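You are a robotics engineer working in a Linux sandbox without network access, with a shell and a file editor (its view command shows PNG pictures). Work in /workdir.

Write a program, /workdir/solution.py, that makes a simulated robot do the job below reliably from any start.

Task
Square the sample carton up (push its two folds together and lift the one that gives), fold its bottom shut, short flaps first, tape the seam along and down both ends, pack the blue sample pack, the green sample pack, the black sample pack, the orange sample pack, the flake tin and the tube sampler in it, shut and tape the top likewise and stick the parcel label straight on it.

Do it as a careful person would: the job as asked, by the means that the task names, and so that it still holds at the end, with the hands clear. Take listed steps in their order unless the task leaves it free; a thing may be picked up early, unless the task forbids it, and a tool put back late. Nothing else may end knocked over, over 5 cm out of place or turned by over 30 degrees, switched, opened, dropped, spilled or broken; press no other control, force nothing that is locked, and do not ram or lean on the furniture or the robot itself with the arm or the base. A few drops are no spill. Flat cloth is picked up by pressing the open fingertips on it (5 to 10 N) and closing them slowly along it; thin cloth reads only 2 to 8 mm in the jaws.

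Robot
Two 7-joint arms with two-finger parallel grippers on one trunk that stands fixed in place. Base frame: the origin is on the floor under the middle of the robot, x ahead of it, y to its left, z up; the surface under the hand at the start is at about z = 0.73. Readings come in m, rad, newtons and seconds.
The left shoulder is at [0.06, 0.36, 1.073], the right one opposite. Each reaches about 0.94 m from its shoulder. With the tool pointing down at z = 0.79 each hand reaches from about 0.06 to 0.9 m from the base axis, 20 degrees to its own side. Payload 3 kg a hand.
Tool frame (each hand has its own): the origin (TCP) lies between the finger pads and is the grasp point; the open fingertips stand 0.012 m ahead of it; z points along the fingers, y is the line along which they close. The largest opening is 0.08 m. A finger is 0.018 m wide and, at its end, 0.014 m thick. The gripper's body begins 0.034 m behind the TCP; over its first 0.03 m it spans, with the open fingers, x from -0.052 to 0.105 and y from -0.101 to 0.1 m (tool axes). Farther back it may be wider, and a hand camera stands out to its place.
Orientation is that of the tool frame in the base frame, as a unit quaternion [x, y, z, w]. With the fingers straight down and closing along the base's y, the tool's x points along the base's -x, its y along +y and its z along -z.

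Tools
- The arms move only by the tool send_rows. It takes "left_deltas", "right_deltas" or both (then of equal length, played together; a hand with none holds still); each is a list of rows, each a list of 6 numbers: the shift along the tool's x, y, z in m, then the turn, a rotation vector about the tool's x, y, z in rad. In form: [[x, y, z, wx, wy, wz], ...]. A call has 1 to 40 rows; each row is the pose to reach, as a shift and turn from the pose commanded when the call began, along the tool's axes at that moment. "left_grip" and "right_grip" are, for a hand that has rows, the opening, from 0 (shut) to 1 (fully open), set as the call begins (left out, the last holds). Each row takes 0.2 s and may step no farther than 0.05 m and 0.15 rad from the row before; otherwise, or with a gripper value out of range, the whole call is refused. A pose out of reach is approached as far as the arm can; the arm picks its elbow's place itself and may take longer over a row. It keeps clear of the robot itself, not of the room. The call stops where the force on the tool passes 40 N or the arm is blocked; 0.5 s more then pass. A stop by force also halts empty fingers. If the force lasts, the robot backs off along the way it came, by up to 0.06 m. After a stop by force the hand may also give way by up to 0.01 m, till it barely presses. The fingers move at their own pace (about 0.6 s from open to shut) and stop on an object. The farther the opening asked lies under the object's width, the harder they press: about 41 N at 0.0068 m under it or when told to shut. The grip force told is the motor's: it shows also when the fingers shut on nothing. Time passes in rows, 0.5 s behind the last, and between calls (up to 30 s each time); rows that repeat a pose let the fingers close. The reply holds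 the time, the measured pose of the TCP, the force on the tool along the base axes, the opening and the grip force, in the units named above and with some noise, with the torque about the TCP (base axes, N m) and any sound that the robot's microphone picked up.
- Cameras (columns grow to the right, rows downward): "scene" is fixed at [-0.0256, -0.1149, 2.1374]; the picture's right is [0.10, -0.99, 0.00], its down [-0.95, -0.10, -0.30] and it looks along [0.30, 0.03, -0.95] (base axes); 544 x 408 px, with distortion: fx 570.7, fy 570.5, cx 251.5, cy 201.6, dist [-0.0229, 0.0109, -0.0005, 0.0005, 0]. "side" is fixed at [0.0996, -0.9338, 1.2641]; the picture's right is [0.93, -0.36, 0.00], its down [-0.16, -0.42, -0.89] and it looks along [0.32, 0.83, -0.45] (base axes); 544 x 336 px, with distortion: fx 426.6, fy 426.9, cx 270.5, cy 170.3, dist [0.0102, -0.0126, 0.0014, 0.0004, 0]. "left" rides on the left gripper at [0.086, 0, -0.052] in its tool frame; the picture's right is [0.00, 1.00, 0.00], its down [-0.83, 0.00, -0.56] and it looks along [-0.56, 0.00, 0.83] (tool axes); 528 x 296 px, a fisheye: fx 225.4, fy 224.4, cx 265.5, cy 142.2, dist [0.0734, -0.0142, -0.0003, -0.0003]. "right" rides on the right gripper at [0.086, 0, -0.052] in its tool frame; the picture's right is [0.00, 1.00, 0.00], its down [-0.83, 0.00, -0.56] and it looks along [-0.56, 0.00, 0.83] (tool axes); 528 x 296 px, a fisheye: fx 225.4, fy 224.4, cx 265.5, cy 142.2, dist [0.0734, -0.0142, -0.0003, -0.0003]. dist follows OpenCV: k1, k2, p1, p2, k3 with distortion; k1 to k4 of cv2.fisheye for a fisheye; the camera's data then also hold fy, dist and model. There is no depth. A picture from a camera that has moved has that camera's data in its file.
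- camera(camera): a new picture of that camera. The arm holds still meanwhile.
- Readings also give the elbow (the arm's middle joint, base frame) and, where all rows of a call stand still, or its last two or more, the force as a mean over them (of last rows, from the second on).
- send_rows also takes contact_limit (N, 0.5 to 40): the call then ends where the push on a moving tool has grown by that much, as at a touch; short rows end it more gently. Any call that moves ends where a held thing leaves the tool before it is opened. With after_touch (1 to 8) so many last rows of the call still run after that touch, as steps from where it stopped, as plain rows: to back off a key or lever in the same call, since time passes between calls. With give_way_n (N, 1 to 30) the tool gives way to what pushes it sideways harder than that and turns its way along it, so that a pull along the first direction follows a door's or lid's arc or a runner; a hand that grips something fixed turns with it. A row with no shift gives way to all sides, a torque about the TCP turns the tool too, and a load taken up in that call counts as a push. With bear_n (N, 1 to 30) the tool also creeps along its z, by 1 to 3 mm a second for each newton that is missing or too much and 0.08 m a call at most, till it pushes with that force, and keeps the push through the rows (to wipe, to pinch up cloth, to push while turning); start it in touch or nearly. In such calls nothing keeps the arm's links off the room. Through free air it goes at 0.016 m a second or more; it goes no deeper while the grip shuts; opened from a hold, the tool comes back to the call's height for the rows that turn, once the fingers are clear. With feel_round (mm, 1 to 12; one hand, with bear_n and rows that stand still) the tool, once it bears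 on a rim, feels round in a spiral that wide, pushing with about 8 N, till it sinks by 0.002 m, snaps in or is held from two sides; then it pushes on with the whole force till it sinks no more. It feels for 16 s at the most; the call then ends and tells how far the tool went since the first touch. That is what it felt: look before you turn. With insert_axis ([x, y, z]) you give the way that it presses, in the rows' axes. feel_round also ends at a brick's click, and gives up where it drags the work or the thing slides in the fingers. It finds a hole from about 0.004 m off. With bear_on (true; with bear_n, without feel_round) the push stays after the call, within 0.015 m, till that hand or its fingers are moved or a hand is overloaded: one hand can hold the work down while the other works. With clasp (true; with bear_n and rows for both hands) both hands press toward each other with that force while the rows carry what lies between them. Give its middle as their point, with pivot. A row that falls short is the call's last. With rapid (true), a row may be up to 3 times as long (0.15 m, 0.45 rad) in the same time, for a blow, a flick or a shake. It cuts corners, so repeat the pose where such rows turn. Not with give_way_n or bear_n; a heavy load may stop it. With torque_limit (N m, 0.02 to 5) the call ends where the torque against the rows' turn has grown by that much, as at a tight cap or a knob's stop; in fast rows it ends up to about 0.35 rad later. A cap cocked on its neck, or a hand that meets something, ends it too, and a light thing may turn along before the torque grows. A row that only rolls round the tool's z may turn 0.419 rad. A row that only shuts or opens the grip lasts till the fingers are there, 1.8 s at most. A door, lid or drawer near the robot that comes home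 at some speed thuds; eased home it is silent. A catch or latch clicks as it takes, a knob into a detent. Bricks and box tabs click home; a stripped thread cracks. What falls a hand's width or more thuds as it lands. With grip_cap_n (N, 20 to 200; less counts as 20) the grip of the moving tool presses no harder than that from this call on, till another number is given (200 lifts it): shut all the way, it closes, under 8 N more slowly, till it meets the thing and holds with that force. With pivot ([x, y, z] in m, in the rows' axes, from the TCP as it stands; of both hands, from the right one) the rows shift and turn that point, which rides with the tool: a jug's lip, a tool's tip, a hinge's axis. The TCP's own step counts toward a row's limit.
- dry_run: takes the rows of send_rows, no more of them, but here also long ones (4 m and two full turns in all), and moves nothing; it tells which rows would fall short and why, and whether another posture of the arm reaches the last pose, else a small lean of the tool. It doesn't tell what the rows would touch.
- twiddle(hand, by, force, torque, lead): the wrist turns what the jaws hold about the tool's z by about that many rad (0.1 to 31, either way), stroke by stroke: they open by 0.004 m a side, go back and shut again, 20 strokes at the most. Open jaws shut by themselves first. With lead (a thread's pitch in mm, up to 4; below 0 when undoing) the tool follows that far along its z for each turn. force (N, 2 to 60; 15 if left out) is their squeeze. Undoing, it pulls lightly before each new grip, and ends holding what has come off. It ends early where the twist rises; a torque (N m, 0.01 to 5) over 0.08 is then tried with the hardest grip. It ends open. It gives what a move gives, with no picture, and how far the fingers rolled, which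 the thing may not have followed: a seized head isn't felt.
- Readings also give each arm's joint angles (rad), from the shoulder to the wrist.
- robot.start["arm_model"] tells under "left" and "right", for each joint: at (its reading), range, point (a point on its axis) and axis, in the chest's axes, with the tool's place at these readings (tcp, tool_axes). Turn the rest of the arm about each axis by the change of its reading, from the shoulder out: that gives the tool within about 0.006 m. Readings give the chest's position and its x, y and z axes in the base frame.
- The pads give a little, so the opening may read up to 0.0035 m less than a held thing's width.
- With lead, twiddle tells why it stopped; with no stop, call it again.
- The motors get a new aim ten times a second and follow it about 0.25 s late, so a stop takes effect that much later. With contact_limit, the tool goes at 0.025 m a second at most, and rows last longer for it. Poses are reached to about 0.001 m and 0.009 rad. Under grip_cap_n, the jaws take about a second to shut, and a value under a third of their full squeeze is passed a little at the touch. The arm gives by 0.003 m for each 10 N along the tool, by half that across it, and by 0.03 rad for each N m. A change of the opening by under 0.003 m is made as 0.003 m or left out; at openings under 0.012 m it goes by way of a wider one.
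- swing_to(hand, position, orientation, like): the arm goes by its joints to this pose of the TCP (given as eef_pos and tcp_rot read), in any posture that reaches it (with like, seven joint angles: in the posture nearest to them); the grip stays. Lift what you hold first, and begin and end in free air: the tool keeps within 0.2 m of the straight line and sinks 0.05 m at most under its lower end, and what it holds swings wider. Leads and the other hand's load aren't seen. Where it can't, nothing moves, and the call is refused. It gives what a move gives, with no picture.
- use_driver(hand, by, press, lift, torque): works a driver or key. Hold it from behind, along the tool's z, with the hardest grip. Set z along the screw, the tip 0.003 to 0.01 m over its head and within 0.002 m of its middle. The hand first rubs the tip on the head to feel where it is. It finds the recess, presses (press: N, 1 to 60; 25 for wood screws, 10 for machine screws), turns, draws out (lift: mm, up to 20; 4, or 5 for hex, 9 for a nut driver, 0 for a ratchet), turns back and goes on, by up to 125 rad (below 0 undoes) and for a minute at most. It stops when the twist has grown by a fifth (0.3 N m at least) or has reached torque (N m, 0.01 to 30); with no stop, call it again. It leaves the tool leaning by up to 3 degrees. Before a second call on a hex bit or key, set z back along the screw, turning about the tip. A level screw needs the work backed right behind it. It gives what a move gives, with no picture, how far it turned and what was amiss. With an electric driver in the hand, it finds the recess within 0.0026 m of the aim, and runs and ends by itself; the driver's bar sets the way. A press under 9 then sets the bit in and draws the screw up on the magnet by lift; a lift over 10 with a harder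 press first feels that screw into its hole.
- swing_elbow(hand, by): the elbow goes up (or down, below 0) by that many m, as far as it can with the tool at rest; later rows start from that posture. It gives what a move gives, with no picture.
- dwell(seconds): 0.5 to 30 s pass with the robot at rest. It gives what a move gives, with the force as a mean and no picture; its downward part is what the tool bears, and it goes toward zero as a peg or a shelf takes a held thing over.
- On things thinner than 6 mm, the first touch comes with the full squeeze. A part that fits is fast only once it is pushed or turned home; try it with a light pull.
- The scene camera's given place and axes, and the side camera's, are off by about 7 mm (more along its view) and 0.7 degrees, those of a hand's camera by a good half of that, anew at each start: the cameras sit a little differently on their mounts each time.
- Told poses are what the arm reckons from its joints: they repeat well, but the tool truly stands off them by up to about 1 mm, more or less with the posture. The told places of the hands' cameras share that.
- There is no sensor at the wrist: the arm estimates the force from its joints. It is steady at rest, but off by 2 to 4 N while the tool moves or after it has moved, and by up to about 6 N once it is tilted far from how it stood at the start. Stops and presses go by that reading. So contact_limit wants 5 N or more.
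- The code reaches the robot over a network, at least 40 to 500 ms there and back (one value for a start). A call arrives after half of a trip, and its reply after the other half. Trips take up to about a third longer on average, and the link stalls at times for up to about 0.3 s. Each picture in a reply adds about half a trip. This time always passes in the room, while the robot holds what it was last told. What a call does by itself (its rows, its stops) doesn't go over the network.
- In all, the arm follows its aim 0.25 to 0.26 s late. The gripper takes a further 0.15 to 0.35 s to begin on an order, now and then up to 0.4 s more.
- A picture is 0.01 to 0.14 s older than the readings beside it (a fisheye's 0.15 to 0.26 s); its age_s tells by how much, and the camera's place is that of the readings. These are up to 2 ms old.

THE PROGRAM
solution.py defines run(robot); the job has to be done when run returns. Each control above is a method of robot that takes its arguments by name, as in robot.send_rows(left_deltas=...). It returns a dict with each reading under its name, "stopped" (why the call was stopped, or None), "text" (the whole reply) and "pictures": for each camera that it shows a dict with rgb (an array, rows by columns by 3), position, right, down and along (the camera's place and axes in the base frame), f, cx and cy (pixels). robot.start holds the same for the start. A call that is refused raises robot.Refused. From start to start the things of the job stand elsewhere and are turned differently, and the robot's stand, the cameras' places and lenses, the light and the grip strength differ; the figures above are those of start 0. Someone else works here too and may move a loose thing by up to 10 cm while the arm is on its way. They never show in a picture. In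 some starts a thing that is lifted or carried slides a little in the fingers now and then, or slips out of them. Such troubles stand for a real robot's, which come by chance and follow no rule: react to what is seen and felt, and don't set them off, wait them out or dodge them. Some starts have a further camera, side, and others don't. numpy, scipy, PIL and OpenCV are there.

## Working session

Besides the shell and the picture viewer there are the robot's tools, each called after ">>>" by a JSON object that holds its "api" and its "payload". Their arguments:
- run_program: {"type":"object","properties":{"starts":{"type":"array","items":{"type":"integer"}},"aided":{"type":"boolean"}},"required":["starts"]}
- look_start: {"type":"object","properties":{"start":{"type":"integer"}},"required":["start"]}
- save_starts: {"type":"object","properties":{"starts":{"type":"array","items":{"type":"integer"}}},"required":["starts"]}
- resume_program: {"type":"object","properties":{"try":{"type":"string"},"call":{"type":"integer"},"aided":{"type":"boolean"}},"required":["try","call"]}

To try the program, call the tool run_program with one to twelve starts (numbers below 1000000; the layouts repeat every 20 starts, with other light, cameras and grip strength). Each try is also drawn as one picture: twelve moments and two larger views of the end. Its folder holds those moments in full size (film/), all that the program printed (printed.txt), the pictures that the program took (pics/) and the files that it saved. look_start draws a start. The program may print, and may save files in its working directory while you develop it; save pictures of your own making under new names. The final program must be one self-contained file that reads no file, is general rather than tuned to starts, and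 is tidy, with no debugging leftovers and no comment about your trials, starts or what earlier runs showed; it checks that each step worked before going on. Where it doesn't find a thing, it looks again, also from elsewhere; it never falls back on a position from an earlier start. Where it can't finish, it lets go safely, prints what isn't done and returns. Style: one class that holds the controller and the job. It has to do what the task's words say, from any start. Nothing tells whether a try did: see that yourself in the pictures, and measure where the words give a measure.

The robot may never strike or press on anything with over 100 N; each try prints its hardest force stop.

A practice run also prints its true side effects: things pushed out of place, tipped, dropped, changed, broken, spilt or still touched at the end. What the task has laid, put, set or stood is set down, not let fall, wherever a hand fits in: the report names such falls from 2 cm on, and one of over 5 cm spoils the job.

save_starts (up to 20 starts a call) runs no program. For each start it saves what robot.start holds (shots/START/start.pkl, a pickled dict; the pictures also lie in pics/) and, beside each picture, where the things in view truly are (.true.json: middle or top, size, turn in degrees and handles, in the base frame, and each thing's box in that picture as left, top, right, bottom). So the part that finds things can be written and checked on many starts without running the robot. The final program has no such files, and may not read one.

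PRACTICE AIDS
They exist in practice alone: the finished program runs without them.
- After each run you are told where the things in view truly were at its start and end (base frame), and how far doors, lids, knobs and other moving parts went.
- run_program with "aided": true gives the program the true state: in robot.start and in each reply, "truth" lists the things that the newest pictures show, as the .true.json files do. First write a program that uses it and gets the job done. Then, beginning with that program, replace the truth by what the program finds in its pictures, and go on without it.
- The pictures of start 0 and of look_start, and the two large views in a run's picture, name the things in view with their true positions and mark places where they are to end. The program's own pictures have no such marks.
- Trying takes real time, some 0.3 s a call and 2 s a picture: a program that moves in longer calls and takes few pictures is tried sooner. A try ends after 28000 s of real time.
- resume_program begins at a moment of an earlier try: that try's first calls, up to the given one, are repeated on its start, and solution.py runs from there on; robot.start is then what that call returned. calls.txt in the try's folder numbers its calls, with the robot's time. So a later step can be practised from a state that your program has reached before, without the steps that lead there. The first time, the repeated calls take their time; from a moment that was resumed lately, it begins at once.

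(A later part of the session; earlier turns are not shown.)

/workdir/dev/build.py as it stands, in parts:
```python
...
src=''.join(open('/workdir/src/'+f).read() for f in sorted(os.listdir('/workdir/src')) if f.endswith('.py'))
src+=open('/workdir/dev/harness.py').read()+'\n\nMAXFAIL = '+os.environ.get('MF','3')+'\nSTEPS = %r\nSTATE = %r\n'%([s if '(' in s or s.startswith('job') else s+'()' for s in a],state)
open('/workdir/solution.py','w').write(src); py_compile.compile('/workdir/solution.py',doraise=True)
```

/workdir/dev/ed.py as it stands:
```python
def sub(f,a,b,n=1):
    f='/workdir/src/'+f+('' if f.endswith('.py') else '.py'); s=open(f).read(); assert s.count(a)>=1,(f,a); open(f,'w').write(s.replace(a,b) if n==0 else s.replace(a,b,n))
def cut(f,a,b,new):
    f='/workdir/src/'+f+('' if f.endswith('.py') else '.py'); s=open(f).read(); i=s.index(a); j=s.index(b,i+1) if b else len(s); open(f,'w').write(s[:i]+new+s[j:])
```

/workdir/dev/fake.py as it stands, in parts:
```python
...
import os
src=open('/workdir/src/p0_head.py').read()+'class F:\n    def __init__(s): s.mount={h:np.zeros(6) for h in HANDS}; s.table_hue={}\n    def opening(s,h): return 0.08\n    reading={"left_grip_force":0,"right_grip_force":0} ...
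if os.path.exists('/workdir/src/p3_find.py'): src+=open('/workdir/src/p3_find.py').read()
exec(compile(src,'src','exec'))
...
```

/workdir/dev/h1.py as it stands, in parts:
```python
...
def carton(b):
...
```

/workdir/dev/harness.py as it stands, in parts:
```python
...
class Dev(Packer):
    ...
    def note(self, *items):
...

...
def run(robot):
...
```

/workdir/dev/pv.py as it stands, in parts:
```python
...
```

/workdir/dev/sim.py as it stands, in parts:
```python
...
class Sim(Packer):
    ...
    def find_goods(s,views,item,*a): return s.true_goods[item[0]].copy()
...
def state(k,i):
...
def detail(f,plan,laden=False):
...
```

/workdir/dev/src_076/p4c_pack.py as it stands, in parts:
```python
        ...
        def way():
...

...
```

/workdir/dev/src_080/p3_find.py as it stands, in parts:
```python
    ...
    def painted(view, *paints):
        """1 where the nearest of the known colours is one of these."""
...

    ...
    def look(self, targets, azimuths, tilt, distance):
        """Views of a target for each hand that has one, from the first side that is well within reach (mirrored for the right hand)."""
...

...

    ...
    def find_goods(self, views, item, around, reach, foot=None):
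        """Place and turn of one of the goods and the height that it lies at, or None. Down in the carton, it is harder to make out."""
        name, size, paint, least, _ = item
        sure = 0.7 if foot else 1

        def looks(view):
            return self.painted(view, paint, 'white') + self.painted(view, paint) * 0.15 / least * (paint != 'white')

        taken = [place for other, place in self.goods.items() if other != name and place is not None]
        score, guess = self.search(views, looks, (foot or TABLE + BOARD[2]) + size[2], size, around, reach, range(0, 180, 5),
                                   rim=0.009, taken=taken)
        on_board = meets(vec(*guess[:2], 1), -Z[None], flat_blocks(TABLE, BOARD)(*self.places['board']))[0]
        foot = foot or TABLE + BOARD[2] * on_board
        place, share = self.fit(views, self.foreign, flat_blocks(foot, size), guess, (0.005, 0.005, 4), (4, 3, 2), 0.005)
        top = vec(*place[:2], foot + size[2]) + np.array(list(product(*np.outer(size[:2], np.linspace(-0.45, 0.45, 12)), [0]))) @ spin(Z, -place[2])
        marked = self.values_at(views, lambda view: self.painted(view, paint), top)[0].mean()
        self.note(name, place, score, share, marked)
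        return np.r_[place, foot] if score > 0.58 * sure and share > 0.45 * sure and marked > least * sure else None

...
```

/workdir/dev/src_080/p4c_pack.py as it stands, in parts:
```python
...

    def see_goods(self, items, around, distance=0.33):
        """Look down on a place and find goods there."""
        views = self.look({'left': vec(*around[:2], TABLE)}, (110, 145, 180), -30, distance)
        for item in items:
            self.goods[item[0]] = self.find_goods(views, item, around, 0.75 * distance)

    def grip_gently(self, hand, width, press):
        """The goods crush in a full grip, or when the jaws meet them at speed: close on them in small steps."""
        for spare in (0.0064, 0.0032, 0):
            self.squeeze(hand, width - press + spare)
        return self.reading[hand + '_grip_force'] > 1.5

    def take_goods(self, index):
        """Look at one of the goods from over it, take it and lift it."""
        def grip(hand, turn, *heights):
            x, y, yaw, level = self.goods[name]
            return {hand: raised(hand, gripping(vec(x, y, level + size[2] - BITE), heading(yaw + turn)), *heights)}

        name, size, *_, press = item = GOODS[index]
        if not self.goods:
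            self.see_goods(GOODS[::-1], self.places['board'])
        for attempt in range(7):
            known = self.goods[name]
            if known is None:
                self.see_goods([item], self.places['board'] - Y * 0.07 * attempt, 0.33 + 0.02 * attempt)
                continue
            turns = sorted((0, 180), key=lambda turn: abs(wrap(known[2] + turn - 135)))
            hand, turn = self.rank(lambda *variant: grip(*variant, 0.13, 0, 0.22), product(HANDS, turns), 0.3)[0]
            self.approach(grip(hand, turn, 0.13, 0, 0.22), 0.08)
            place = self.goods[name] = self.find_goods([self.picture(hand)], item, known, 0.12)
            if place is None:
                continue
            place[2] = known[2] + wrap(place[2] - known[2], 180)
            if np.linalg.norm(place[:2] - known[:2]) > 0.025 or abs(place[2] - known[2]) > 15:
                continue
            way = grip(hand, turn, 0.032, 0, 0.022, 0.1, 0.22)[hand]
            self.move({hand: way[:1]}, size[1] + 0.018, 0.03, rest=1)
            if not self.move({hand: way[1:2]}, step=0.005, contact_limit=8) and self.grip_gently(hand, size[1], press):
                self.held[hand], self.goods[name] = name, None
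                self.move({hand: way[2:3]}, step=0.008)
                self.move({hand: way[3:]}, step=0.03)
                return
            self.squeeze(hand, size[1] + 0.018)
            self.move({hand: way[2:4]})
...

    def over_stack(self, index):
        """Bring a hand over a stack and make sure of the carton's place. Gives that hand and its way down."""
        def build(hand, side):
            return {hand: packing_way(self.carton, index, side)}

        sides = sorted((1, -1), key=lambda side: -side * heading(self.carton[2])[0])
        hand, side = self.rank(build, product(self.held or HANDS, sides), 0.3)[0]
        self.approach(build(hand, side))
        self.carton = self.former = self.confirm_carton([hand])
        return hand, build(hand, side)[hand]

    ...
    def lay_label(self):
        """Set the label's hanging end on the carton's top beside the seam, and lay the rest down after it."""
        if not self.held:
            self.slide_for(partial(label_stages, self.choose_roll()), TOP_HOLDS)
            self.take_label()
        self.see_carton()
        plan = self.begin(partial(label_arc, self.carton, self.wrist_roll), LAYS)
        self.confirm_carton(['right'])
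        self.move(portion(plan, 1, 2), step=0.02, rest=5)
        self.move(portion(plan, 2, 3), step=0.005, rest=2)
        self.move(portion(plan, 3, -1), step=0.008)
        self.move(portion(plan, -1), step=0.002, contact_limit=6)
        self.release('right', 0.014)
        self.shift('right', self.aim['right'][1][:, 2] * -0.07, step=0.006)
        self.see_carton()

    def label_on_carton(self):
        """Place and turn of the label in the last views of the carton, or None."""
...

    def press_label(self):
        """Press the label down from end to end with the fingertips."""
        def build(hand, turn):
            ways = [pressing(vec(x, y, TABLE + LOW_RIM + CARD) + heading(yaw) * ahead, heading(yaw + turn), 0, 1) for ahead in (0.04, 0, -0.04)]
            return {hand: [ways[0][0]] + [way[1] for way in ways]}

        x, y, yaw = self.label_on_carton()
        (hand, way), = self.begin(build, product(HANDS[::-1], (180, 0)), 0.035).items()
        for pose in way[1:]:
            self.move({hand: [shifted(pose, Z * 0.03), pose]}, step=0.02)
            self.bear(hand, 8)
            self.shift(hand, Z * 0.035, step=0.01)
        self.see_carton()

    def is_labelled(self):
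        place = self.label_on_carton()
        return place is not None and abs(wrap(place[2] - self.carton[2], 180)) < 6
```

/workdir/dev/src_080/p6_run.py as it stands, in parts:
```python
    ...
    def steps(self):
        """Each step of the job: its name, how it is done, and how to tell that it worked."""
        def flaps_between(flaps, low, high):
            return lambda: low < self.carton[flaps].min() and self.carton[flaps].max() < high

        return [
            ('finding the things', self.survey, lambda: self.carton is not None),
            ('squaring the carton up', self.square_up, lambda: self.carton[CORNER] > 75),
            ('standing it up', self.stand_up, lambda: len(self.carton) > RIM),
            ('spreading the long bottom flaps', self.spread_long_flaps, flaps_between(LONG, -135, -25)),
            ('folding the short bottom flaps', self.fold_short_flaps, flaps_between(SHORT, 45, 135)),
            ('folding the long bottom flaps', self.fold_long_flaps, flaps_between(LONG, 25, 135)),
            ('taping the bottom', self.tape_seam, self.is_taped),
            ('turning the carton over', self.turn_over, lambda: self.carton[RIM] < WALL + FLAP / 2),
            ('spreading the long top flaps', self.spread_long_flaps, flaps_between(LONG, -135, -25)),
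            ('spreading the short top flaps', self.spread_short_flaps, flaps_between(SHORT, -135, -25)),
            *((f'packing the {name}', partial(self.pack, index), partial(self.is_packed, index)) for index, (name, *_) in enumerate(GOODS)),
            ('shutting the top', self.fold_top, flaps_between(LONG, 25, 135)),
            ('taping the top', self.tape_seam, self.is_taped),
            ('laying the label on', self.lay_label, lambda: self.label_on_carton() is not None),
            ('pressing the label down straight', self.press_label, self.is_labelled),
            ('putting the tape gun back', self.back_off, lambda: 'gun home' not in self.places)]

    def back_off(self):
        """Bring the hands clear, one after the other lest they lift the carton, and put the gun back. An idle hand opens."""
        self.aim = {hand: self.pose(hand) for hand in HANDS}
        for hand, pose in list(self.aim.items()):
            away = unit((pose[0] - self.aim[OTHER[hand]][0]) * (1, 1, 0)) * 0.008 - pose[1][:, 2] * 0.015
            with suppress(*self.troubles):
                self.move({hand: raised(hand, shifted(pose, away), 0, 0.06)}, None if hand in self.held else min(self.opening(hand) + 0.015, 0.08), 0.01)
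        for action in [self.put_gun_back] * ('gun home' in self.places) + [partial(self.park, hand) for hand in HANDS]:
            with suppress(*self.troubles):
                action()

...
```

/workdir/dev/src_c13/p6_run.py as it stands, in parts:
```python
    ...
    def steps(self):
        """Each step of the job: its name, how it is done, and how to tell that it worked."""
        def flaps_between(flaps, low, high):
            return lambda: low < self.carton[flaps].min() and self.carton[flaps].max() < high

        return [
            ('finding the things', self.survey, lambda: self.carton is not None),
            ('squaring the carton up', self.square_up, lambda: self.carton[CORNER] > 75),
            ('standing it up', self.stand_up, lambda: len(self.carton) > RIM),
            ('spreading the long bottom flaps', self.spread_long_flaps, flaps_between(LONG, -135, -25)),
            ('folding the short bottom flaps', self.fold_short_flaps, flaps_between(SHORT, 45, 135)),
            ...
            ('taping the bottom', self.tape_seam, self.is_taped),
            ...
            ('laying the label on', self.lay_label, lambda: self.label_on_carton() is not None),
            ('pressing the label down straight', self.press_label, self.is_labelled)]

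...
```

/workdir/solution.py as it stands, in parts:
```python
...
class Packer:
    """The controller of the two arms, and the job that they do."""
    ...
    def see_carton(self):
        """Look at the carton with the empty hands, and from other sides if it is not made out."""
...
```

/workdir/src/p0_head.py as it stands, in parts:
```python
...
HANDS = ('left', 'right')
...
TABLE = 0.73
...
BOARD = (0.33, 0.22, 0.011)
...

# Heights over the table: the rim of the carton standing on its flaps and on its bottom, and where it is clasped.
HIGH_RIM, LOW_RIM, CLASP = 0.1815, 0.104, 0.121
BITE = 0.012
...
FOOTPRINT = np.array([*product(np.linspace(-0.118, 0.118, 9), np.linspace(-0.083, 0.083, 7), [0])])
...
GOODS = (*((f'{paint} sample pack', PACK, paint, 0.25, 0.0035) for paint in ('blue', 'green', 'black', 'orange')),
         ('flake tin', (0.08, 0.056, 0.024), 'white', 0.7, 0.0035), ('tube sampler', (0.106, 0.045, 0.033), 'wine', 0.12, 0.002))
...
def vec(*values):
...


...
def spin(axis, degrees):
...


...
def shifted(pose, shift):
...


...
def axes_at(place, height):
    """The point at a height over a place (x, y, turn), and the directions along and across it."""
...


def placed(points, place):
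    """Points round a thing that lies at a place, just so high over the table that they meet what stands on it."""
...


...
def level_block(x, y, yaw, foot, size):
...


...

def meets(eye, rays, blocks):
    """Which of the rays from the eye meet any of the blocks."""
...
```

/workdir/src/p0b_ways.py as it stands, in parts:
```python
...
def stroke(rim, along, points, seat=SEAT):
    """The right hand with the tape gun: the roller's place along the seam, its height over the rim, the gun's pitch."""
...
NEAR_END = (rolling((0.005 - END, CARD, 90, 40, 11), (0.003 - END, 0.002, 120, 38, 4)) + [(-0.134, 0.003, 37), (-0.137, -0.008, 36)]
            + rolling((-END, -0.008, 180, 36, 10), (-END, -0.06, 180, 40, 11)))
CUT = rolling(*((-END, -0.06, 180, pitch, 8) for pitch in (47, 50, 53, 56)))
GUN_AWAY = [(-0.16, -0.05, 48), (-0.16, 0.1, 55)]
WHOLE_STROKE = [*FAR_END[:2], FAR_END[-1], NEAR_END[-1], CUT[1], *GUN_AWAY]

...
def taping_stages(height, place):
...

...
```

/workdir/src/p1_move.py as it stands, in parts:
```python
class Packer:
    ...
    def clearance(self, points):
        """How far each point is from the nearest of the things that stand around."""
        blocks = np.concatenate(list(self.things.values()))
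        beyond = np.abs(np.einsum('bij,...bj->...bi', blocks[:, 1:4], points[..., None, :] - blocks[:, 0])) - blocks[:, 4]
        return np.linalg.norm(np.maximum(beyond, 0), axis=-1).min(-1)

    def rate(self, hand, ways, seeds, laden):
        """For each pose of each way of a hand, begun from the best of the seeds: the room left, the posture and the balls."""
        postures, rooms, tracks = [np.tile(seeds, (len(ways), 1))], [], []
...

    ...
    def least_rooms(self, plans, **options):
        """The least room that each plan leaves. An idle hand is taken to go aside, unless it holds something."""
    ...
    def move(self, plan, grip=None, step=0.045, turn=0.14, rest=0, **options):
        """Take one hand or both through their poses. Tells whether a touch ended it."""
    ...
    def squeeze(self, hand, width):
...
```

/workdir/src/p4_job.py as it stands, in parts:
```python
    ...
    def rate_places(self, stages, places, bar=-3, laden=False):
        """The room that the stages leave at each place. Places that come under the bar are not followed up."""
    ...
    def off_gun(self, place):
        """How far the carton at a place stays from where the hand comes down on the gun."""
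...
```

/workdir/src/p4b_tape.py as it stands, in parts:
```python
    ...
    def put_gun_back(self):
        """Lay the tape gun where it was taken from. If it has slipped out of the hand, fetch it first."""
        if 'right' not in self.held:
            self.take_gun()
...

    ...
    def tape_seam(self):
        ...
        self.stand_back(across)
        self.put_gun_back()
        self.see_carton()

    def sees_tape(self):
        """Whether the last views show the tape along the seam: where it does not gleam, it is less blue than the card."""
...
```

View /workdir/v/a.png

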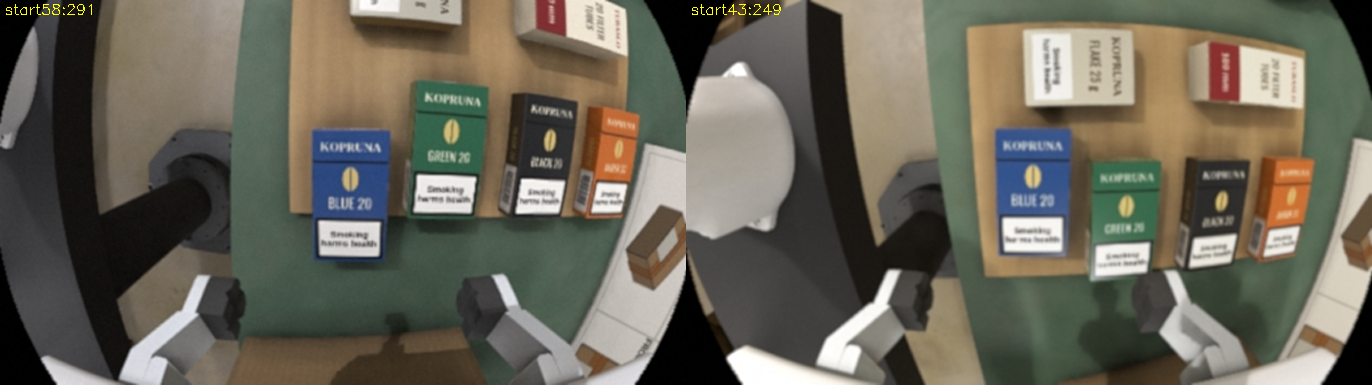

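```bash
cd /workdir; cat > /tmp/e2.py <<'EOF'
exec(open('/workdir/dev/ed.py').read())
sub('p0_head.py','''def meets(eye, rays, blocks):''','''def distances(points, blocks):
    """How far each point is from the nearest of the blocks."""
    beyond = np.abs(np.einsum('bij,...bj->...bi', blocks[:, 1:4], points[..., None, :] - blocks[:, 0])) - blocks[:, 4]
    return np.linalg.norm(np.maximum(beyond, 0), axis=-1).min(-1)


def meets(eye, rays, blocks):''')
cut('p1_move.py',"        blocks = np.concatenate(list(self.things.values()))\n","\n    def rate(self","        return distances(points, np.concatenate(list(self.things.values())))\n")
sub('p0_head.py','''# Heights over the table: the rim''','''# Ways to shift one of the goods, the least first, where the fingers do not fit in beside it.
GOODS_SHIFTS = 0.006 * np.array(sorted(product(range(-8, 9), range(-8, 9), [0]), key=np.linalg.norm))

# Heights over the table: the rim''')
cut('p4c_pack.py',"    def see_goods(self","    def grip_gently(",'''    def see_goods(self, index):
        """Look for the goods that are still to be packed: on the board, and the next one also toward the carton."""
        self.goods = {}
        for attempt in range(6):
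            around, distance = self.places['board'] - Y * 0.07 * attempt, 0.33 + 0.02 * attempt
            views = self.look({'left': vec(*around[:2], TABLE)}, (110, 145, 180), -30, distance)
            for item in GOODS[index:index + 1] if attempt else GOODS[index:][::-1]:
                self.goods[item[0]] = self.find_goods(views, item, around, 0.75 * distance)
            if self.goods[GOODS[index][0]] is not None:
                return
        raise RuntimeError(f'the {GOODS[index][0]} was not found')

    def finger_rooms(self, index):
        """For each shift of one of the goods: how far it and the fingers beside it would stay from the others and the board."""
        name, (length, width, _), *_ = GOODS[index]
        x, y, yaw, level = self.goods[name]
        outline = [*product(np.linspace(-0.44, 0.44, 7) * length, (-0.38 * width, 0.38 * width), [0]),
                   *product((-0.012, 0.012), np.linspace(-1, 1, 9) * (width / 2 + 0.023), [0])]
        blocks = [level_block(*self.goods[other], size) for other, size, *_ in GOODS[index + 1:] if self.goods[other] is not None]
        points = vec(x, y, level + 0.008) + outline @ spin(Z, -yaw) + GOODS_SHIFTS[:, None]
        return distances(points, np.array([*blocks, level_block(*self.places['board'], TABLE, BOARD)])).min(1)

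    def draw_goods(self, hand, top, shift):
        """Press lightly on the top of one of the goods and draw it aside."""
        self.move({hand: [shifted(top, Z * 0.018)]}, 0.014, 0.03, rest=2)
        self.move({hand: [top]}, step=0.002, contact_limit=5)
        self.shift(hand, Z * -0.0012)
        self.shift(hand, shift, step=0.004, rest=1)
        self.shift(hand, Z * 0.06, step=0.02)

''')
cut('p4c_pack.py',"        if not self.goods:\n","            turns = sorted(",'''        for _ in range(7):
            if self.goods.get(name) is None:
                self.see_goods(index)
            known = self.goods[name]
''')
cut('p4c_pack.py',"            way = grip(hand, turn, 0.032","    def over_stack(",'''            rooms = self.finger_rooms(index)
            if rooms[0] < 0.001:
                shift = GOODS_SHIFTS[np.minimum(rooms, 0.005).argmax()]
                self.draw_goods(hand, *grip(hand, turn, BITE)[hand], shift)
                place[:2] += shift[:2]
                continue
            way, self.goods[name] = grip(hand, turn, 0.032, 0, 0.022, 0.1, 0.22)[hand], None
            self.move({hand: way[:1]}, size[1] + 0.018, 0.03, rest=1)
            self.move({hand: way[1:2]}, step=0.005, contact_limit=8)
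            if self.aim[hand][0][2] < way[1][0][2] + 0.006 and self.grip_gently(hand, size[1], press):
                self.held[hand] = name
                self.move({hand: way[2:3]}, step=0.008)
                self.move({hand: way[3:]}, step=0.03)
                return
            self.squeeze(hand, size[1] + 0.018)
            self.move({hand: way[2:4]})
        raise RuntimeError(f'the {name} could not be taken')

''')
EOF
python3 /tmp/e2.py; sed -n '/def see_goods/,/def over_stack/p' src/p4c_pack.py | sed -n 36,75p; dev/sum.sh 080 | grep -A3 "start43\|start58" | head -3;  python3 dev/build.py -r 080_start43 442 10 2>&1 | tail -1; ls runs/080_start43/state* runs/080_start58/state*
```

```text
    def take_goods(self, index):
        """Look at one of the goods from over it, take it and lift it."""
        def grip(hand, turn, *heights):
            x, y, yaw, level = self.goods[name]
            return {hand: raised(hand, gripping(vec(x, y, level + size[2] - BITE), heading(yaw + turn)), *heights)}

        name, size, *_, press = item = GOODS[index]
        for _ in range(7):
            if self.goods.get(name) is None:
                self.see_goods(index)
            known = self.goods[name]
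            turns = sorted((0, 180), key=lambda turn: abs(wrap(known[2] + turn - 135)))
            hand, turn = self.rank(lambda *variant: grip(*variant, 0.13, 0, 0.22), product(HANDS, turns), 0.3)[0]
            self.approach(grip(hand, turn, 0.13, 0, 0.22), 0.08)
            place = self.goods[name] = self.find_goods([self.picture(hand)], item, known, 0.12)
            if place is None:
                continue
            place[2] = known[2] + wrap(place[2] - known[2], 180)
            if np.linalg.norm(place[:2] - known[:2]) > 0.025 or abs(place[2] - known[2]) > 15:
                continue
            rooms = self.finger_rooms(index)
            if rooms[0] < 0.001:
                shift = GOODS_SHIFTS[np.minimum(rooms, 0.005).argmax()]
                self.draw_goods(hand, *grip(hand, turn, BITE)[hand], shift)
                place[:2] += shift[:2]
                continue
            way, self.goods[name] = grip(hand, turn, 0.032, 0, 0.022, 0.1, 0.22)[hand], None
            self.move({hand: way[:1]}, size[1] + 0.018, 0.03, rest=1)
            self.move({hand: way[1:2]}, step=0.005, contact_limit=8)
            if self.aim[hand][0][2] < way[1][0][2] + 0.006 and self.grip_gently(hand, size[1], press):
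                self.held[hand] = name
                self.move({hand: way[2:3]}, step=0.008)
                self.move({hand: way[3:]}, step=0.03)
                return
            self.squeeze(hand, size[1] + 0.018)
            self.move({hand: way[2:4]})
        raise RuntimeError(f'the {name} could not be taken')

    def over_stack(self, index):
## 080_start43  10 packing the blue sample pack False call 442 cpu 13.803 07:16
TROUBLE packing the blue sample pack the blue sample pack could not be taken
NOT WORKED packing the blue sample pack
runs/080_start43/state009.pkl
runs/080_start43/state040.pkl
runs/080_start43/state055.pkl
runs/080_start43/state068.pkl
runs/080_start43/state081.pkl
runs/080_start43/state095.pkl
runs/080_start43/state176.pkl
runs/080_start43/state190.pkl
runs/080_start43/state201.pkl
runs/080_start43/state223.pkl
runs/080_start43/state442.pkl
runs/080_start58/state009.pkl
runs/080_start58/state071.pkl
runs/080_start58/state084.pkl
runs/080_start58/state095.pkl
runs/080_start58/state107.pkl
runs/080_start58/state121.pkl
runs/080_start58/state192.pkl
runs/080_start58/state228.pkl
runs/080_start58/state239.pkl
runs/080_start58/state261.pkl
runs/080_start58/state379.pkl
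```

```bash
cd /workdir; for r in 080_start40 080_start44 078_start10; do echo == $r; grep -v "^rank\|^carton\|picture<\|elbow" runs/$r/log.txt | grep -B3 -A1 -m1 "held thing left" | sed 's/  */ /g' | cut -c1-190; done; echo; grep -v "^rank\|^carton\|picture<\|elbow" runs/080_start45/log.txt | grep -B22 -m1 "was not found" | sed 's/  */ /g' | cut -c1-170
```

```text
== 080_start40
 T c=[0.303,0.014,0.861],-133.0,90 in=[0.362,-0.043,0.906]
#233 520s glide<park<stand_back l p[0.4202 0.5008 1.0924] F[ 0.7 0.7 -0.6] o0.0239 
#234 524s glide<approach<put_gun_back r p[ 0.3572 -0.361 1.1083] F[ 0.1 -1.1 -2.9] o0.0220 g38 M[0.07 0.15 0.06] 
#236 527s put_gun_back<tape_seam r p[ 0.3678 -0.3599 1.0027] F[ 1. -2.5 0.8] o0.0000 g28 M[-0.32 0.1 0.09] heard: thud / stopped in row 6 (right hand): the held thing left the tool; the comm
TROUBLE taping the bottom stopped in row 6 (right hand): the held thing left the tool; the commanded pose is now the measured one
== 080_start44
#554 1318s glide<rise<park l p[ 0.3637 -0.1363 1.0714] F[-1.8 -0.5 -1.2] o0.0380 
#555 1323s glide<park<approach l p[0.4187 0.5004 1.1026] F[-0.9 0.5 -2. ] o0.0380 
#556 1327s glide<approach<put_gun_back r p[ 0.4345 -0.339 1.114 ] F[ 1.3 0.8 -4.7] o0.0220 g23 M[0.06 0.43 0.03] heard: snap
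#557 1331s put_gun_back<back_off<back_off r p[ 0.4313 -0.3389 0.8675] F[-0.2 -0.5 0.2] o0.0000 g18 M[-0.08 0.11 0.02] stopped in row 14 (right hand): the held thing left the tool; the comman
#558 1333s glide<rise<park r p[ 0.4305 -0.339 1.0802] F[ 1.2 -1. -1.2] o0.0000 
== 078_start10
 T c=[0.428,0.095,0.861],-150.0,90 in=[0.47,0.025,0.906]
#168 384s glide<park<stand_back l p[0.4173 0.4998 1.0926] F[ 0.1 -0.3 -1.4] o0.0241 
#169 387s glide<approach<put_gun_back r p[ 0.4229 -0.2696 1.1077] F[ 0.4 -0.3 -5.6] o0.0220 
#170 389s put_gun_back<tape_seam r p[ 0.4231 -0.2702 0.9421] F[ 1.4 -0.2 0.2] o0.0000 heard: thud / stopped in row 7 (right hand): the held thing left the tool; the commanded pose is now the
 T label=[0.546,-0.42,0.805],-91.0,0

#247 596s glide<park<approach l p[0.4205 0.4996 1.1026] F[-0.1 -0.6 2. ] o0.0794 
#248 599s glide<approach<see_gun r p[ 0.3799 -0.4097 0.8864] F[-0.5 -2.4 1.7] o0.0480 g0 M[-0.31 -0.01 -0.06] heard: thud
 T c=[0.238,0.016,0.861],-134.0,90 in=[0.297,-0.041,0.906]
 T gun=[0.317,-0.196,0.757],35.0,176,inhand[0.14210.18050.1351]
gun [ 0.3401 -0.295 -117.3404] 0.0 0.085
#250 603s glide<approach<begin r p[ 0.2346 -0.491 1.0774] F[ 0.3 -0.7 0.2] o0.0800 g0 M[-0.17 0.04 -0.02] 
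gun [ 0.2645 -0.2489 -157.0421] 0.495 0.141
#253 608s glide<approach<see_gun r p[ 0.3803 -0.4093 0.8876] F[-0.6 -0.4 0.3] o0.0480 g0 M[-0.01 0.02 -0.06] 
 T gun=[0.317,-0.196,0.757],35.0,176,inhand[0.14360.1790.1367]
gun [ 0.426 -0.5091 -180. ] 0.0 0
#255 612s glide<approach<begin r p[ 0.2344 -0.4908 1.078 ] F[ 1. -0.3 0.7] o0.0800 g0 M[-0.17 0.09 -0.04] 
gun [ 0.269 -0.2461 -158.0017] 0.492 0.16
#257 615s glide<approach<see_gun r p[ 0.3813 -0.4098 0.8859] F[ 0.7 -2. -0.3] o0.0480 g0 M[-0.24 0.11 -0.08] 
 T gun=[0.317,-0.196,0.757],35.0,176,inhand[0.14410.17950.1355]
gun [ 0.426 -0.5091 -180. ] 0.0 0
#259 619s glide<approach<begin r p[ 0.2347 -0.4906 1.0775] F[ 1.3 -2.3 0.7] o0.0800 g0 M[-0.4 -0. -0.12] 
gun [ 0.2661 -0.2476 -157.9121] 0.493 0.169
#261 622s glide<approach<see_gun r p[ 0.3798 -0.409 0.8872] F[ 1.7 -0.1 2.2] o0.0480 g0 M[-0.13 0.22 -0.05] 
 T gun=[0.317,-0.196,0.757],35.0,176,inhand[0.1430.17890.1361]
gun [ 0.426 -0.5091 -180. ] 0.0 0
#263 626s glide<approach<begin r p[ 0.2347 -0.4926 1.0765] F[ 2.4 -1.2 0.4] o0.0800 g0 M[-0.52 0.23 -0.01] 
gun [ 0.2639 -0.2512 -157.5253] 0.5 0.152
TROUBLE taping the bottom the tape gun was not found
```

```bash
cd /workdir; grep -v "^rank\|^carton\|picture<\|elbow" runs/080_start45/log.txt | grep -B17 -m1 "^#248" | sed 's/  */ /g' | cut -c1-200; echo;  grep -v "^rank\|^carton\|picture<\|elbow" runs/078_start10/log.txt | grep -A30 -m1 "^#170" | sed 's/  */ /g' | cut -c1-150 | grep "gun\|TROU" | head -12; grep -v "^rank\|^carton\|picture<\|elbow" runs/080_start40/log.txt | grep -A60 -m1 "^#236" | sed 's/  */ /g' | cut -c1-150 | grep "T gun\|^gun\|TROU" | head -6;  grep -v "^rank\|^carton\|picture<\|elbow" runs/080_start44/log.txt | grep -A60 -m1 "^#557" | sed 's/  */ /g' | cut -c1-150 | grep "T gun\|^gun\|TROU" | head -6
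```

```text
#237 561s roll<feel_far_end<tape_seam l p[ 0.3053 -0.128 0.9264] F[ 1. 2.4 21.9] o0.0243 r p[0.4931 0.0684 1.0283] F[-2.1 -0.1 -6.8] o0.0221 g22 M[ 0.02 0.53 -0.01] 
#238 562s feel_far_end<tape_seam l p[ 0.3053 -0.1281 0.9264] F[ 1.2 2.5 21.6] o0.0243 
#239 568s feel_far_end<tape_seam l p[ 0.3046 -0.1287 0.9269] F[ 0.2 0.7 21.5] o0.0246 r p[0.46 0.0352 1.0281] F[ 2.6 2.2 -6.7] o0.0227 g22 M[ 0.07 0.78 -0.67] 
 T c=[0.299,-0.022,0.862],-134.0,90 in=[0.357,-0.079,0.907]
TROUBLE taping the bottom the roller did not meet the carton
#240 571s back_off<back_off l p[ 0.2955 -0.1343 0.9845] F[-0.1 0. -0.5] o0.0394 left hand out of reach, approached as far as the arm can: row 9 (row 9: the arm would meet the other arm; short by 0.008
 T c=[0.288,-0.028,0.861],-136.0,90 in=[0.345,-0.087,0.906]
#241 574s back_off<back_off r p[0.4767 0.0297 1.0875] F[-1.2 -3.3 -8.2] o0.0221 g22 M[-0.38 0.57 0.02] 
#242 576s rise<park<approach l p[ 0.2957 -0.1353 1.0184] F[ 0. 0.6 -0.4] o0.0394 r p[0.4767 0.0301 1.0874] F[-2.8 -2.9 -8.2] o0.0221 g23 M[-0.44 0.64 0.06] left hand out of reach, approached as far as
#243 577s rise<park<back_off l p[ 0.2958 -0.1353 1.0183] F[ 0. 0.6 -0.4] o0.0394 r p[0.4767 0.03 1.0874] F[-2.7 -3. -8.2] o0.0221 g22 M[-0.44 0.63 0.07] left hand out of reach, approached as far as th
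#244 581s glide<park<back_off r p[ 0.4202 -0.4999 1.1082] F[ 1.1 -1.5 -2. ] o0.0221 g22 M[-0.04 0.42 -0.1 ] 
 T c=[0.28,-0.051,0.861],-144.0,90 in=[0.329,-0.117,0.906]
#245 584s glide<approach<begin l p[0.3013 0.0452 1.1115] F[0.1 0.4 0.5] o0.0794 
 T gun=[0.456,-0.483,1.109],0.0,3,inhand[0.05840.-0.0035]
NOT WORKED taping the bottom
places 327 [ 0.3279 -0.1107 36.2627] 0.15
#247 596s glide<park<approach l p[0.4205 0.4996 1.1026] F[-0.1 -0.6 2. ] o0.0794 
#248 599s glide<approach<see_gun r p[ 0.3799 -0.4097 0.8864] F[-0.5 -2.4 1.7] o0.0480 g0 M[-0.31 -0.01 -0.06] heard: thud

#170 389s put_gun_back<tape_seam r p[ 0.4231 -0.2702 0.9421] F[ 1.4 -0.2 0.2] o0.0000 heard: thud / stopped in row 7 (right hand): the held thing left
TROUBLE taping the bottom stopped in row 7 (right hand): the held thing left the tool; the commanded pose is now the measured one
TROUBLE taping the bottom stopped in row 6 (right hand): the held thing left the tool; the commanded pose is now the measured one
gun [ 0.3729 -0.3613 -3.2839] 0.838 0.935
gun [ 0.3723 -0.3619 -3.2796] 0.838 0.939
gun [ 0.3719 -0.3618 -3.2925] 0.843 0.939
TROUBLE taping the bottom a pose was out of reach
gun [ 0.372 -0.3619 -3.3161] 0.844 0.939
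gun [ 0.4717 -0.321 0.2234] 0.82 0.726
gun [ 0.4732 -0.3206 0.3529] 0.807 0.806
gun [ 0.5037 -0.3104 0.0756] 0.801 0.8
 T gun=[0.464,-0.32,1.109],0.0,0,inhand[0.06540.001-0.002]
 T gun=[0.629,0.005,1.082],36.0,91,inhand[0.0649-0.0001-0.0015]
 T gun=[0.629,0.005,1.082],27.0,90,inhand[0.0648-0.0005-0.001]
```

```bash
cd /workdir; grep -v "^carton\|picture<\|elbow" runs/080_start40/log.txt | grep -A44 -m1 "^#236" | sed 's/  */ /g' | cut -c1-250 | grep -v "back_off<back_off l" | tail -38; grep "^{'board" runs/080_start40/log.txt | cut -c1-300
```

```text
gun [ 0.3729 -0.3613 -3.2839] 0.838 0.935
#242 536s glide<approach<see_gun r p[ 0.3668 -0.3902 0.887 ] F[ 0.8 -0.8 0.8] o0.0480 
gun [ 0.3723 -0.3619 -3.2796] 0.838 0.939
rank (array([0., 0., 0.]),) [ 0. 0. 0. -0.0333]
#244 538s close_on_gun<take_gun<put_gun_back r p[ 0.3024 -0.3849 0.8072] F[ 0.8 -0.4 0.8] o0.0480 right hand out of reach, approached as far as the arm can: row 8 (row 8: joint 4 at its end (1 is at the shoulder); short by 0.012 m and 0.0 rad)
#245 542s glide<rise<park r p[ 0.3021 -0.3848 1.0806] F[ 0.8 -2.3 1.3] o0.0480 
#247 545s glide<park<back_off r p[ 0.4203 -0.5008 1.1008] F[0.5 0.1 1.4] o0.0480 
rank (120,) [ 1. 1. 1. -1.4969]
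#248 549s glide<approach<begin l p[0.3017 0.068 1.1092] F[0.8 1.9 0.9] o0.0800 r p[ 0.3009 -0.1512 1.1081] F[ 0.2 -0.8 2. ] o0.0800 
NOT WORKED taping the bottom
places 396 [ 0.3615 -0.0424 46.8626] 0.683
#252 554s glide<park<approach l p[0.4202 0.4999 1.098 ] F[-0.1 0.8 -1.2] o0.0800 
#253 557s glide<approach<see_gun r p[ 0.3666 -0.3906 0.8872] F[ 1.2 -1.3 -0.6] o0.0480 
gun [ 0.3719 -0.3618 -3.2925] 0.843 0.939
#255 560s close_on_gun<take_gun<tape_seam r p[ 0.3044 -0.3842 0.81 ] F[ 0.3 -1.2 1.7] o0.0480 right hand out of reach, approached as far as the arm can: row 8 (row 8: joint 4 at its end (1 is at the shoulder); short by 0.015 m and 0.0 rad)
TROUBLE taping the bottom a pose was out of reach
#257 564s back_off<back_off r p[ 0.3053 -0.3854 0.8118] F[ 0.9 -1.2 2. ] o0.0629 right hand out of reach, approached as far as the arm can: row 1 (row 1: joint 4 at its end (1 is at the shoulder); short by 0.006 m and 0.0 rad)
#258 565s glide<park<approach l p[0.4193 0.4998 1.1005] F[-0.5 3. 0.8] o0.0800 
#259 567s glide<approach<see_gun r p[ 0.367 -0.3894 0.8879] F[ 1.7 -2.5 0.1] o0.0480 
gun [ 0.372 -0.3619 -3.3161] 0.844 0.939
#262 571s close_on_gun<take_gun<put_gun_back r p[ 0.304 -0.3837 0.8095] F[ 0.9 -0.7 1. ] o0.0480 right hand out of reach, approached as far as the arm can: row 8 (row 8: joint 4 at its end (1 is at the shoulder); short by 0.016 m and 0.0 rad)
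#263 574s glide<rise<park r p[ 0.3031 -0.3831 1.0804] F[ 2.4 -1. 2.6] o0.0480 
#265 578s glide<park<back_off r p[ 0.4197 -0.5003 1.1005] F[ 1.9 -0.3 0.5] o0.0480 
rank (120,) [ 1. 1. 1. -1.4969]
#266 581s glide<approach<begin l p[0.2979 0.0679 1.1127] F[1.1 2.2 0.6] o0.0800 r p[ 0.2985 -0.1523 1.1106] F[ 0.9 -1.5 2.1] o0.0800 
NOT WORKED taping the bottom
places 396 [ 0.3614 -0.0423 46.9624] 0.689
#270 586s glide<park<approach l p[0.4192 0.5007 1.1 ] F[-1.4 0. -2.9] o0.0800 
#271 590s glide<approach<see_gun r p[ 0.3663 -0.389 0.8868] F[-1.4 -1.2 2.7] o0.0480 
gun [ 0.3729 -0.3613 -3.0295] 0.841 0.941
#273 593s close_on_gun<take_gun<tape_seam r p[ 0.2956 -0.3832 0.7977] F[1.3 0.4 0.8] o0.0480 
#274 596s close_on_gun<take_gun<tape_seam r p[ 0.3039 -0.3842 0.756 ] F[-0.3 -1.4 1.2] o0.0480 
#275 598s squeeze<close_on_gun<take_gun r p[ 0.3038 -0.384 0.756 ] F[0.7 0.6 2.4] o0.0220 
#276 600s take_gun<tape_seam r p[ 0.3286 -0.386 0.8065] F[ 0. -1.7 -3.7] o0.0220 g38 M[-0.08 0.34 0.29] 
#277 603s take_gun<tape_seam r p[ 0.302 -0.3838 1.1063] F[-0.7 -1.8 -3.1] o0.0220 g38 M[-0.18 0.24 -0. ] 
rank (120,) [1. 1. 1. 1.]
#278 607s glide<approach<begin l p[0.2992 0.0664 1.1101] F[ 0.3 2.9 -0.1] o0.0800 
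 T gun=[0.338,-0.368,1.109],-3.0,0,inhand[0.05860.0002-0.003]
{'board': array([ 0.3842,  0.2444, -0.4627]), 'gun': array([ 0.3961, -0.3514,  4.9559]), 'label': array([ 0.4206, -0.5177,  0.1369]), 'leaflet': array([ 0.6174, -0.0451,  7.9973])}
```

```bash
cd /workdir; cat > /tmp/e3.py <<'EOF'
exec(open('/workdir/dev/ed.py').read())
sub('p4b_tape.py','''        """Lay the tape gun where it was taken from. If it has slipped out of the hand, fetch it first."""
''','''        """Lay the tape gun where it was taken from, unless it is there. If it has slipped out of the hand, fetch it first."""
        if 'gun home' not in self.places:
            return
''')
sub('p6_run.py',""", self.is_labelled),
            ('putting the tape gun back', self.back_off, lambda: 'gun home' not in self.places)]""",", self.is_labelled)]")
sub('p6_run.py',"[self.put_gun_back] * ('gun home' in self.places) + [partial(self.park, hand) for hand in HANDS]:","(self.put_gun_back, *(partial(self.park, hand) for hand in HANDS)):")
sub('p6_run.py',"""            try:
                step()
""","""            try:
                self.put_gun_back()
                step()
""")
EOF
python3 /tmp/e3.py; (python3 dev/sim.py 0-19 > /tmp/sweep.txt 2>&1 &); grep -h -B1 -A0 "^==== end 1[0-5]\|NOT WORKED packing" runs/078*/log.txt runs/079*/log.txt runs/080*/log.txt | grep "^[a-z].* \[" | awk '{print $1, $(NF-2), $(NF-1), $NF}' | sort | awk '{printf "%s | ", $0} NR%6==0{print ""}'
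```

```text
black 0.69 0.731 0.51 | black 0.693 0.758 0.499 | black 0.71 0.725 0.524 | black 0.71 0.949 0.489 | black 0.771 0.843 0.527 | blue 0.016 0 0.0 | 
blue 0.017 0 0.0 | blue 0.02 0 0.0 | blue 0.02 0 0.0 | blue 0.021 0 0.0 | blue 0.881 0.894 0.431 | blue 0.984 0.853 0.5 | 
blue 0.985 0.657 0.513 | blue 0.991 0.731 0.517 | blue 0.999 0.53 0.579 | blue 1.028 0.955 0.554 | carton 0.104 ] 0.727 | flake 0.765 0.581 0.82 | 
flake 0.767 0.5 0.825 | flake 0.784 0.468 0.828 | flake 0.796 0.613 0.908 | flake 0.805 0.742 0.84 | green 0.22 0.276 0.0 | green 0.231 0.767 0.0 | 
green 0.236 0.767 0.0 | green 0.489 0.955 0.155 | green 0.572 0.788 0.244 | green 0.635 0.939 0.258 | green 0.677 0.848 0.334 | green 0.692 0.742 0.318 | 
green 0.814 0.866 0.435 | orange 0.359 0.703 0.0 | orange 0.922 0.864 0.488 | orange 0.931 0.773 0.506 | orange 0.943 0.894 0.508 | orange 0.947 0.955 0.52 | 
orange 0.959 0.985 0.542 | tube 0.941 0.697 0.204 | tube 0.984 0.879 0.217 | tube 1.04 0.743 0.202 | tube 1.051 0.797 0.217 | tube 1.09 0.866 0.225 | 
```

```bash
cd /workdir; grep -B3 "^green.* 0.489 0.955" runs/078_start9/log.txt | cut -c1-120 | head; n=$(grep -B3 "^green.* 0.489 0.955" runs/078_start9/log.txt | grep "picture<" | head -1 | sed 's/#\([0-9]*\).*/\1/'); python3 dev/pv.py a 1.5 078_start9:$n
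```

```text
#414 801s picture<confirm_carton<over_stack left 
carton [  0.6268  -0.0574  59.5152  90.8442 -61.2008 -56.8653 -65.3393 -56.8208   0.104 ] 0.688
carton [  0.6272  -0.0571  59.6862  90.4437 -61.5936 -57.7566 -65.2309 -55.9202   0.104 ] 0.677
green sample pack [  0.601   -0.0892 151.3083] 0.489 0.955 0.155
```

View /workdir/v/a.png

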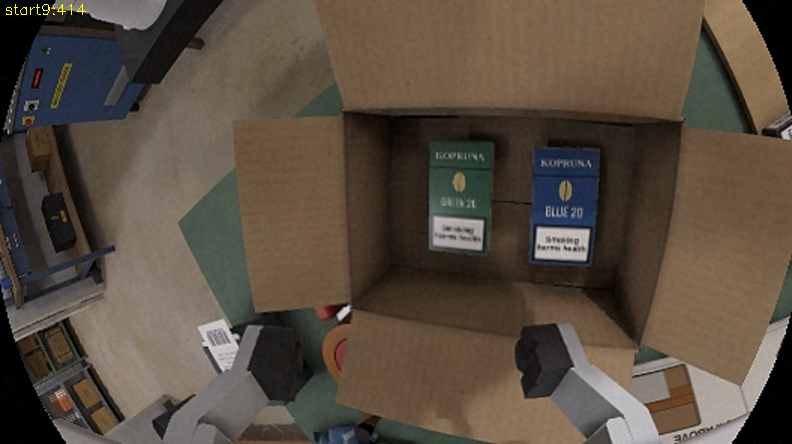

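```bash
cd /workdir; cat > /tmp/e4.py <<'EOF'
exec(open('/workdir/dev/ed.py').read())
sub('p3_find.py','''        """Place and turn of one of the goods and the height that it lies at, or None. Down in the carton, it is harder to make out."""
        name, size, paint, least, _ = item
        sure = 0.7 if foot else 1

        def looks(view):
            return self.painted(view, paint, 'white') + self.painted(view, paint) * 0.15 / least * (paint != 'white')
''','''        """Place and turn of one of the goods and the height that it lies at, or None.

        Down in the carton it is harder to make out, and green in the shade there looks like the table top.
        """
        name, size, paint, least, _ = item
        sure, paints = 0.7 if foot else 1, (paint, 'table') if foot and paint == 'green' else (paint,)

        def looks(view):
            return self.painted(view, *paints, 'white') + self.painted(view, *paints) * 0.15 / least * (paint != 'white')
''')
sub('p3_find.py',"lambda view: self.painted(view, paint), top)","lambda view: self.painted(view, *paints), top)")
EOF
python3 /tmp/e4.py; cat dev/pv.py | head -30; ls dev
```

```text
# pv.py out scale RUN:n[:x0,y0,x1,y1] ...
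import sys,pickle,cv2,numpy as np
ims=[]; sc=float(sys.argv[2])
for a in sys.argv[3:]:
    p=a.split(':'); s=pickle.load(open('/workdir/runs/%s/shot%03d.pkl'%(p[0],int(p[1])),'rb')); im=s['pic']['rgb'][...,::-1]
    if len(p)>2: x0,y0,x1,y1=map(int,p[2].split(',')); im=im[y0:y1,x0:x1]
    im=cv2.resize(im,None,fx=sc,fy=sc,interpolation=cv2.INTER_CUBIC); cv2.putText(im,p[0][4:]+':'+p[1],(4,14),0,0.5,(0,255,255),1); ims.append(im)
w=max(i.shape[1] for i in ims); h=max(i.shape[0] for i in ims); n=max(1,min(len(ims),1600//w))
ims=[np.pad(i,((0,h-i.shape[0]),(0,w-i.shape[1]),(0,0))) for i in ims]; ims+=[ims[0]*0]*(-len(ims)%n)
cv2.imwrite('/workdir/v/'+sys.argv[1]+'.png',np.vstack([np.hstack(ims[i:i+n]) for i in range(0,len(ims),n)]))
L.pkl
an.py
an1.py
an10.py
an11.py
an12.py
an13.py
an2.py
an3.py
an4.py
an5.py
an6.py
an7.py
an8.py
an9.py
base.py
bk.py
bk0.py
build.py
cal.py
cam.py
e1.py
e10.py
e11.py
e12.py
e13.py
e14.py
e15.py
e16.py
e17.py
e18.py
e19.py
e2.py
e20.py
e21.py
e22.py
e23.py
e24.py
e25.py
e26.py
e27.py
e28.py
e29.py
e3.py
e30.py
e31.py
e32.py
e4.py
e5.py
e6.py
e7.py
e8.py
e9.py
ed.py
fake.py
g1.py
h1.py
h2.py
harness.py
kin.py
lay.py
lay2.py
layouts.py
lg.sh
lv.sh
m1.py
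mk.sh
mont.py
off.py
pl.py
pv.py
seam.py
shot.py
sim.py
snd.py
src_068
src_073
src_076
src_080
src_c13
st.py
st1.py
st2.py
st3.py
st4.py
st5.py
st6.py
st7.py
sum.sh
sv.py
tp.py
x1.py
x2.py
x3.py
x4.py
```

```bash
cd /workdir; cat > /tmp/e5.py <<'EOF'
exec(open('/workdir/dev/ed.py').read())
sub('p4c_pack.py','''        x, y, yaw = self.label_on_carton()
''','''        place = self.label_on_carton()
        if place is None:
            self.see_carton()
            raise RuntimeError('the label was not found on the carton')
        x, y, yaw = place
''')
sub('p4c_pack.py','''            self.see_carton()
            raise RuntimeError('the label was not found on''','''            raise RuntimeError('the label was not found on''')
s=open('/workdir/dev/build.py').read()
s=s.replace("src+=open('/workdir/dev/harness.py')","""if not a:
    import re
    src=re.sub(r'(?m)^ *self\\.note\\(.*\\n','',src).replace('\\n    def note(self, *items):\\n        pass\\n','')
    open('/workdir/solution.py','w').write(src+'\\n\\ndef run(robot):\\n    Packer(robot).run()\\n'); py_compile.compile('/workdir/solution.py',doraise=True); sys.exit()
src+=open('/workdir/dev/harness.py')""")
open('/workdir/dev/build.py','w').write(s)
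EOF
python3 /tmp/e5.py; python3 dev/build.py; grep -c note solution.py; wc solution.py; sleep 150; cat /tmp/sweep.txt | cut -c1-260
```

```text
0
  1859  12861 104513 solution.py
## 0 ok cpu 69 slides 5
  6: rank 0.07 free_gun<take_gun<tape_seam; joint 1 r4 close_on_gun<take_gun<tape_seam; thing -19 own shoulder roll<tape_seam
  7: LOW place [ 0.434 -0.091 20.   ] 0.29
  17: LOW place [ 0.409 -0.066 30.   ] 0.13; rank 0.10 begin<work<work; rank 0.11 lean_on<tape_seam; joint 1 r4 roll<tape_seam; thing -17 own shoulder roll<tape_seam
## 1 ok cpu 166 slides 5
  6: thing -7 own shoulder roll<tape_seam
  17: LOW place [ 0.383 -0.025 40.   ] 0.28; arms 2 a3-h16 swing<approach<begin; thing -20 own shoulder roll<tape_seam
```

```bash
cd /workdir; pkill -f dev/sim.py; cat > /tmp/e6.py <<'EOF'
exec(open('/workdir/dev/ed.py').read())
sub('p0b_ways.py',"FAR_END[-1], NEAR_END[-1], CUT[1], *GUN_AWAY]","FAR_END[-1], NEAR_END[3], NEAR_END[-1], CUT[1], *GUN_AWAY]")
EOF
python3 /tmp/e6.py; cat > /tmp/g.py <<'EOF'
import sys; sys.argv=['x']
exec(open('/workdir/dev/sim.py').read())
for k,i,rim in ((0,16,LOW_RIM),(0,5,HIGH_RIM),(1,16,LOW_RIM)):
    s=state(k,i); b,g=s.places['board'],s.places['gun']; print(k,i,'board',b,'gun',g,'leaf',s.places['leaflet'])
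    grid=np.array([*product(b[0]+np.arange(-0.075,0.08,0.025),np.arange(b[1]-0.21,g[1]+0.14,-0.025),range(-20,95,10))])
    grid=grid[[s.off_gun(p)>0 and s.clearance(placed(FOOTPRINT,p)).min()>0.02 for p in grid]]
    r=s.rate_places(partial(taping_stages,rim),grid,-0.1,True); o=np.argsort(-r)[:8]
    print(len(grid),*['%s %.2f'%(grid[j],r[j]) for j in o])
    rim_,al,_=axes_at(grid[o[0]],rim); detail(s,{'right':stroke(rim_,al,WHOLE_STROKE)},True)
    print([ (s.least_rooms(pl,laden=True).round(2)) for pl in taping_stages(rim,grid[o[0]])])
EOF
time python3 /tmp/g.py
```

```text
0 16 board [ 0.384  0.244 -1.   ] gun [ 0.428 -0.33   3.   ] leaf [ 0.618 -0.046  8.   ]
305 [ 0.359 -0.066 70.   ] 0.09 [ 0.359 -0.091 70.   ] 0.06 [ 0.409 -0.041 30.   ] 0.05 [ 0.334 -0.091 70.   ] 0.03 [ 0.334 -0.066 70.   ] 0.01 [ 0.384 -0.091 60.   ] -0.01 [ 0.384 -0.091 70.   ] -0.11 [ 0.384 -0.066 60.   ] -0.11
   right 0.4 1.00q6/h16:103 1.00q2/g1:3 1.00q4/g1:77 1.00q4/g1:65 1.00q4/g1:18 1.00q4/g1:15 1.00q4/g1:20 1.00q4/g1:156
[array([0.4]), array([-0.3 , -0.3 ,  0.21,  0.29, -0.26]), array([ 0.  ,  0.  ,  0.09, -2.  ])]
0 5 board [ 0.384  0.244 -1.   ] gun [ 0.398 -0.35   3.   ] leaf [ 0.618 -0.046  8.   ]
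305 [ 0.434 -0.066 30.   ] 0.14 [ 0.434 -0.041 30.   ] 0.12 [ 0.459 -0.066 30.   ] 0.12 [ 0.434 -0.041 40.   ] 0.09 [  0.459   0.009 -10.   ] 0.04 [ 0.459 -0.041 30.   ] 0.03 [ 0.459 -0.091 30.   ] 0.02 [  0.459  -0.016 -10.   ] 0.01
   right 0.14 1.00q7/g0:116 1.00q2/h16:15 1.00q4/g1:143 0.16q4/g1:142 0.41q4/g1:96 0.57q4/g1:93 0.23q4/g1:98 0.59q4/g1:246
[array([0.14]), array([0.8 , 0.8 , 0.41, 0.41, 0.8 ]), array([0.4, 0.3, 0.4, 0.4])]
1 16 board [ 0.433  0.26  -0.105] gun [ 0.506 -0.307  6.165] leaf [ 0.629  0.067 -1.713]
270 [ 0.383 -0.05  60.   ] 0.21 [ 0.358 -0.075 70.   ] 0.07 [ 0.408 -0.05  30.   ] 0.05 [ 0.358 -0.05  70.   ] 0.01 [ 0.383 -0.025 60.   ] 0.01 [ 0.408 -0.025 30.   ] -0.07 [0.433 0.025 0.   ] -0.12 [ 0.433 -0.075 30.   ] -0.12
   right 0.21 1.00q2/h16:91 1.00q2/h16:-2 1.00q4/g1:77 1.00q4/g1:65 1.00q4/g1:18 1.00q4/g1:15 1.00q4/g1:20 1.00q4/g1:169
[array([0.21]), array([-0.09, -0.09,  0.21,  0.21, -0.13]), array([0.11, 0.11, 0.42, 0.27])]
real	0m12.928s
user	0m12.540s
sys	0m0.352s
```

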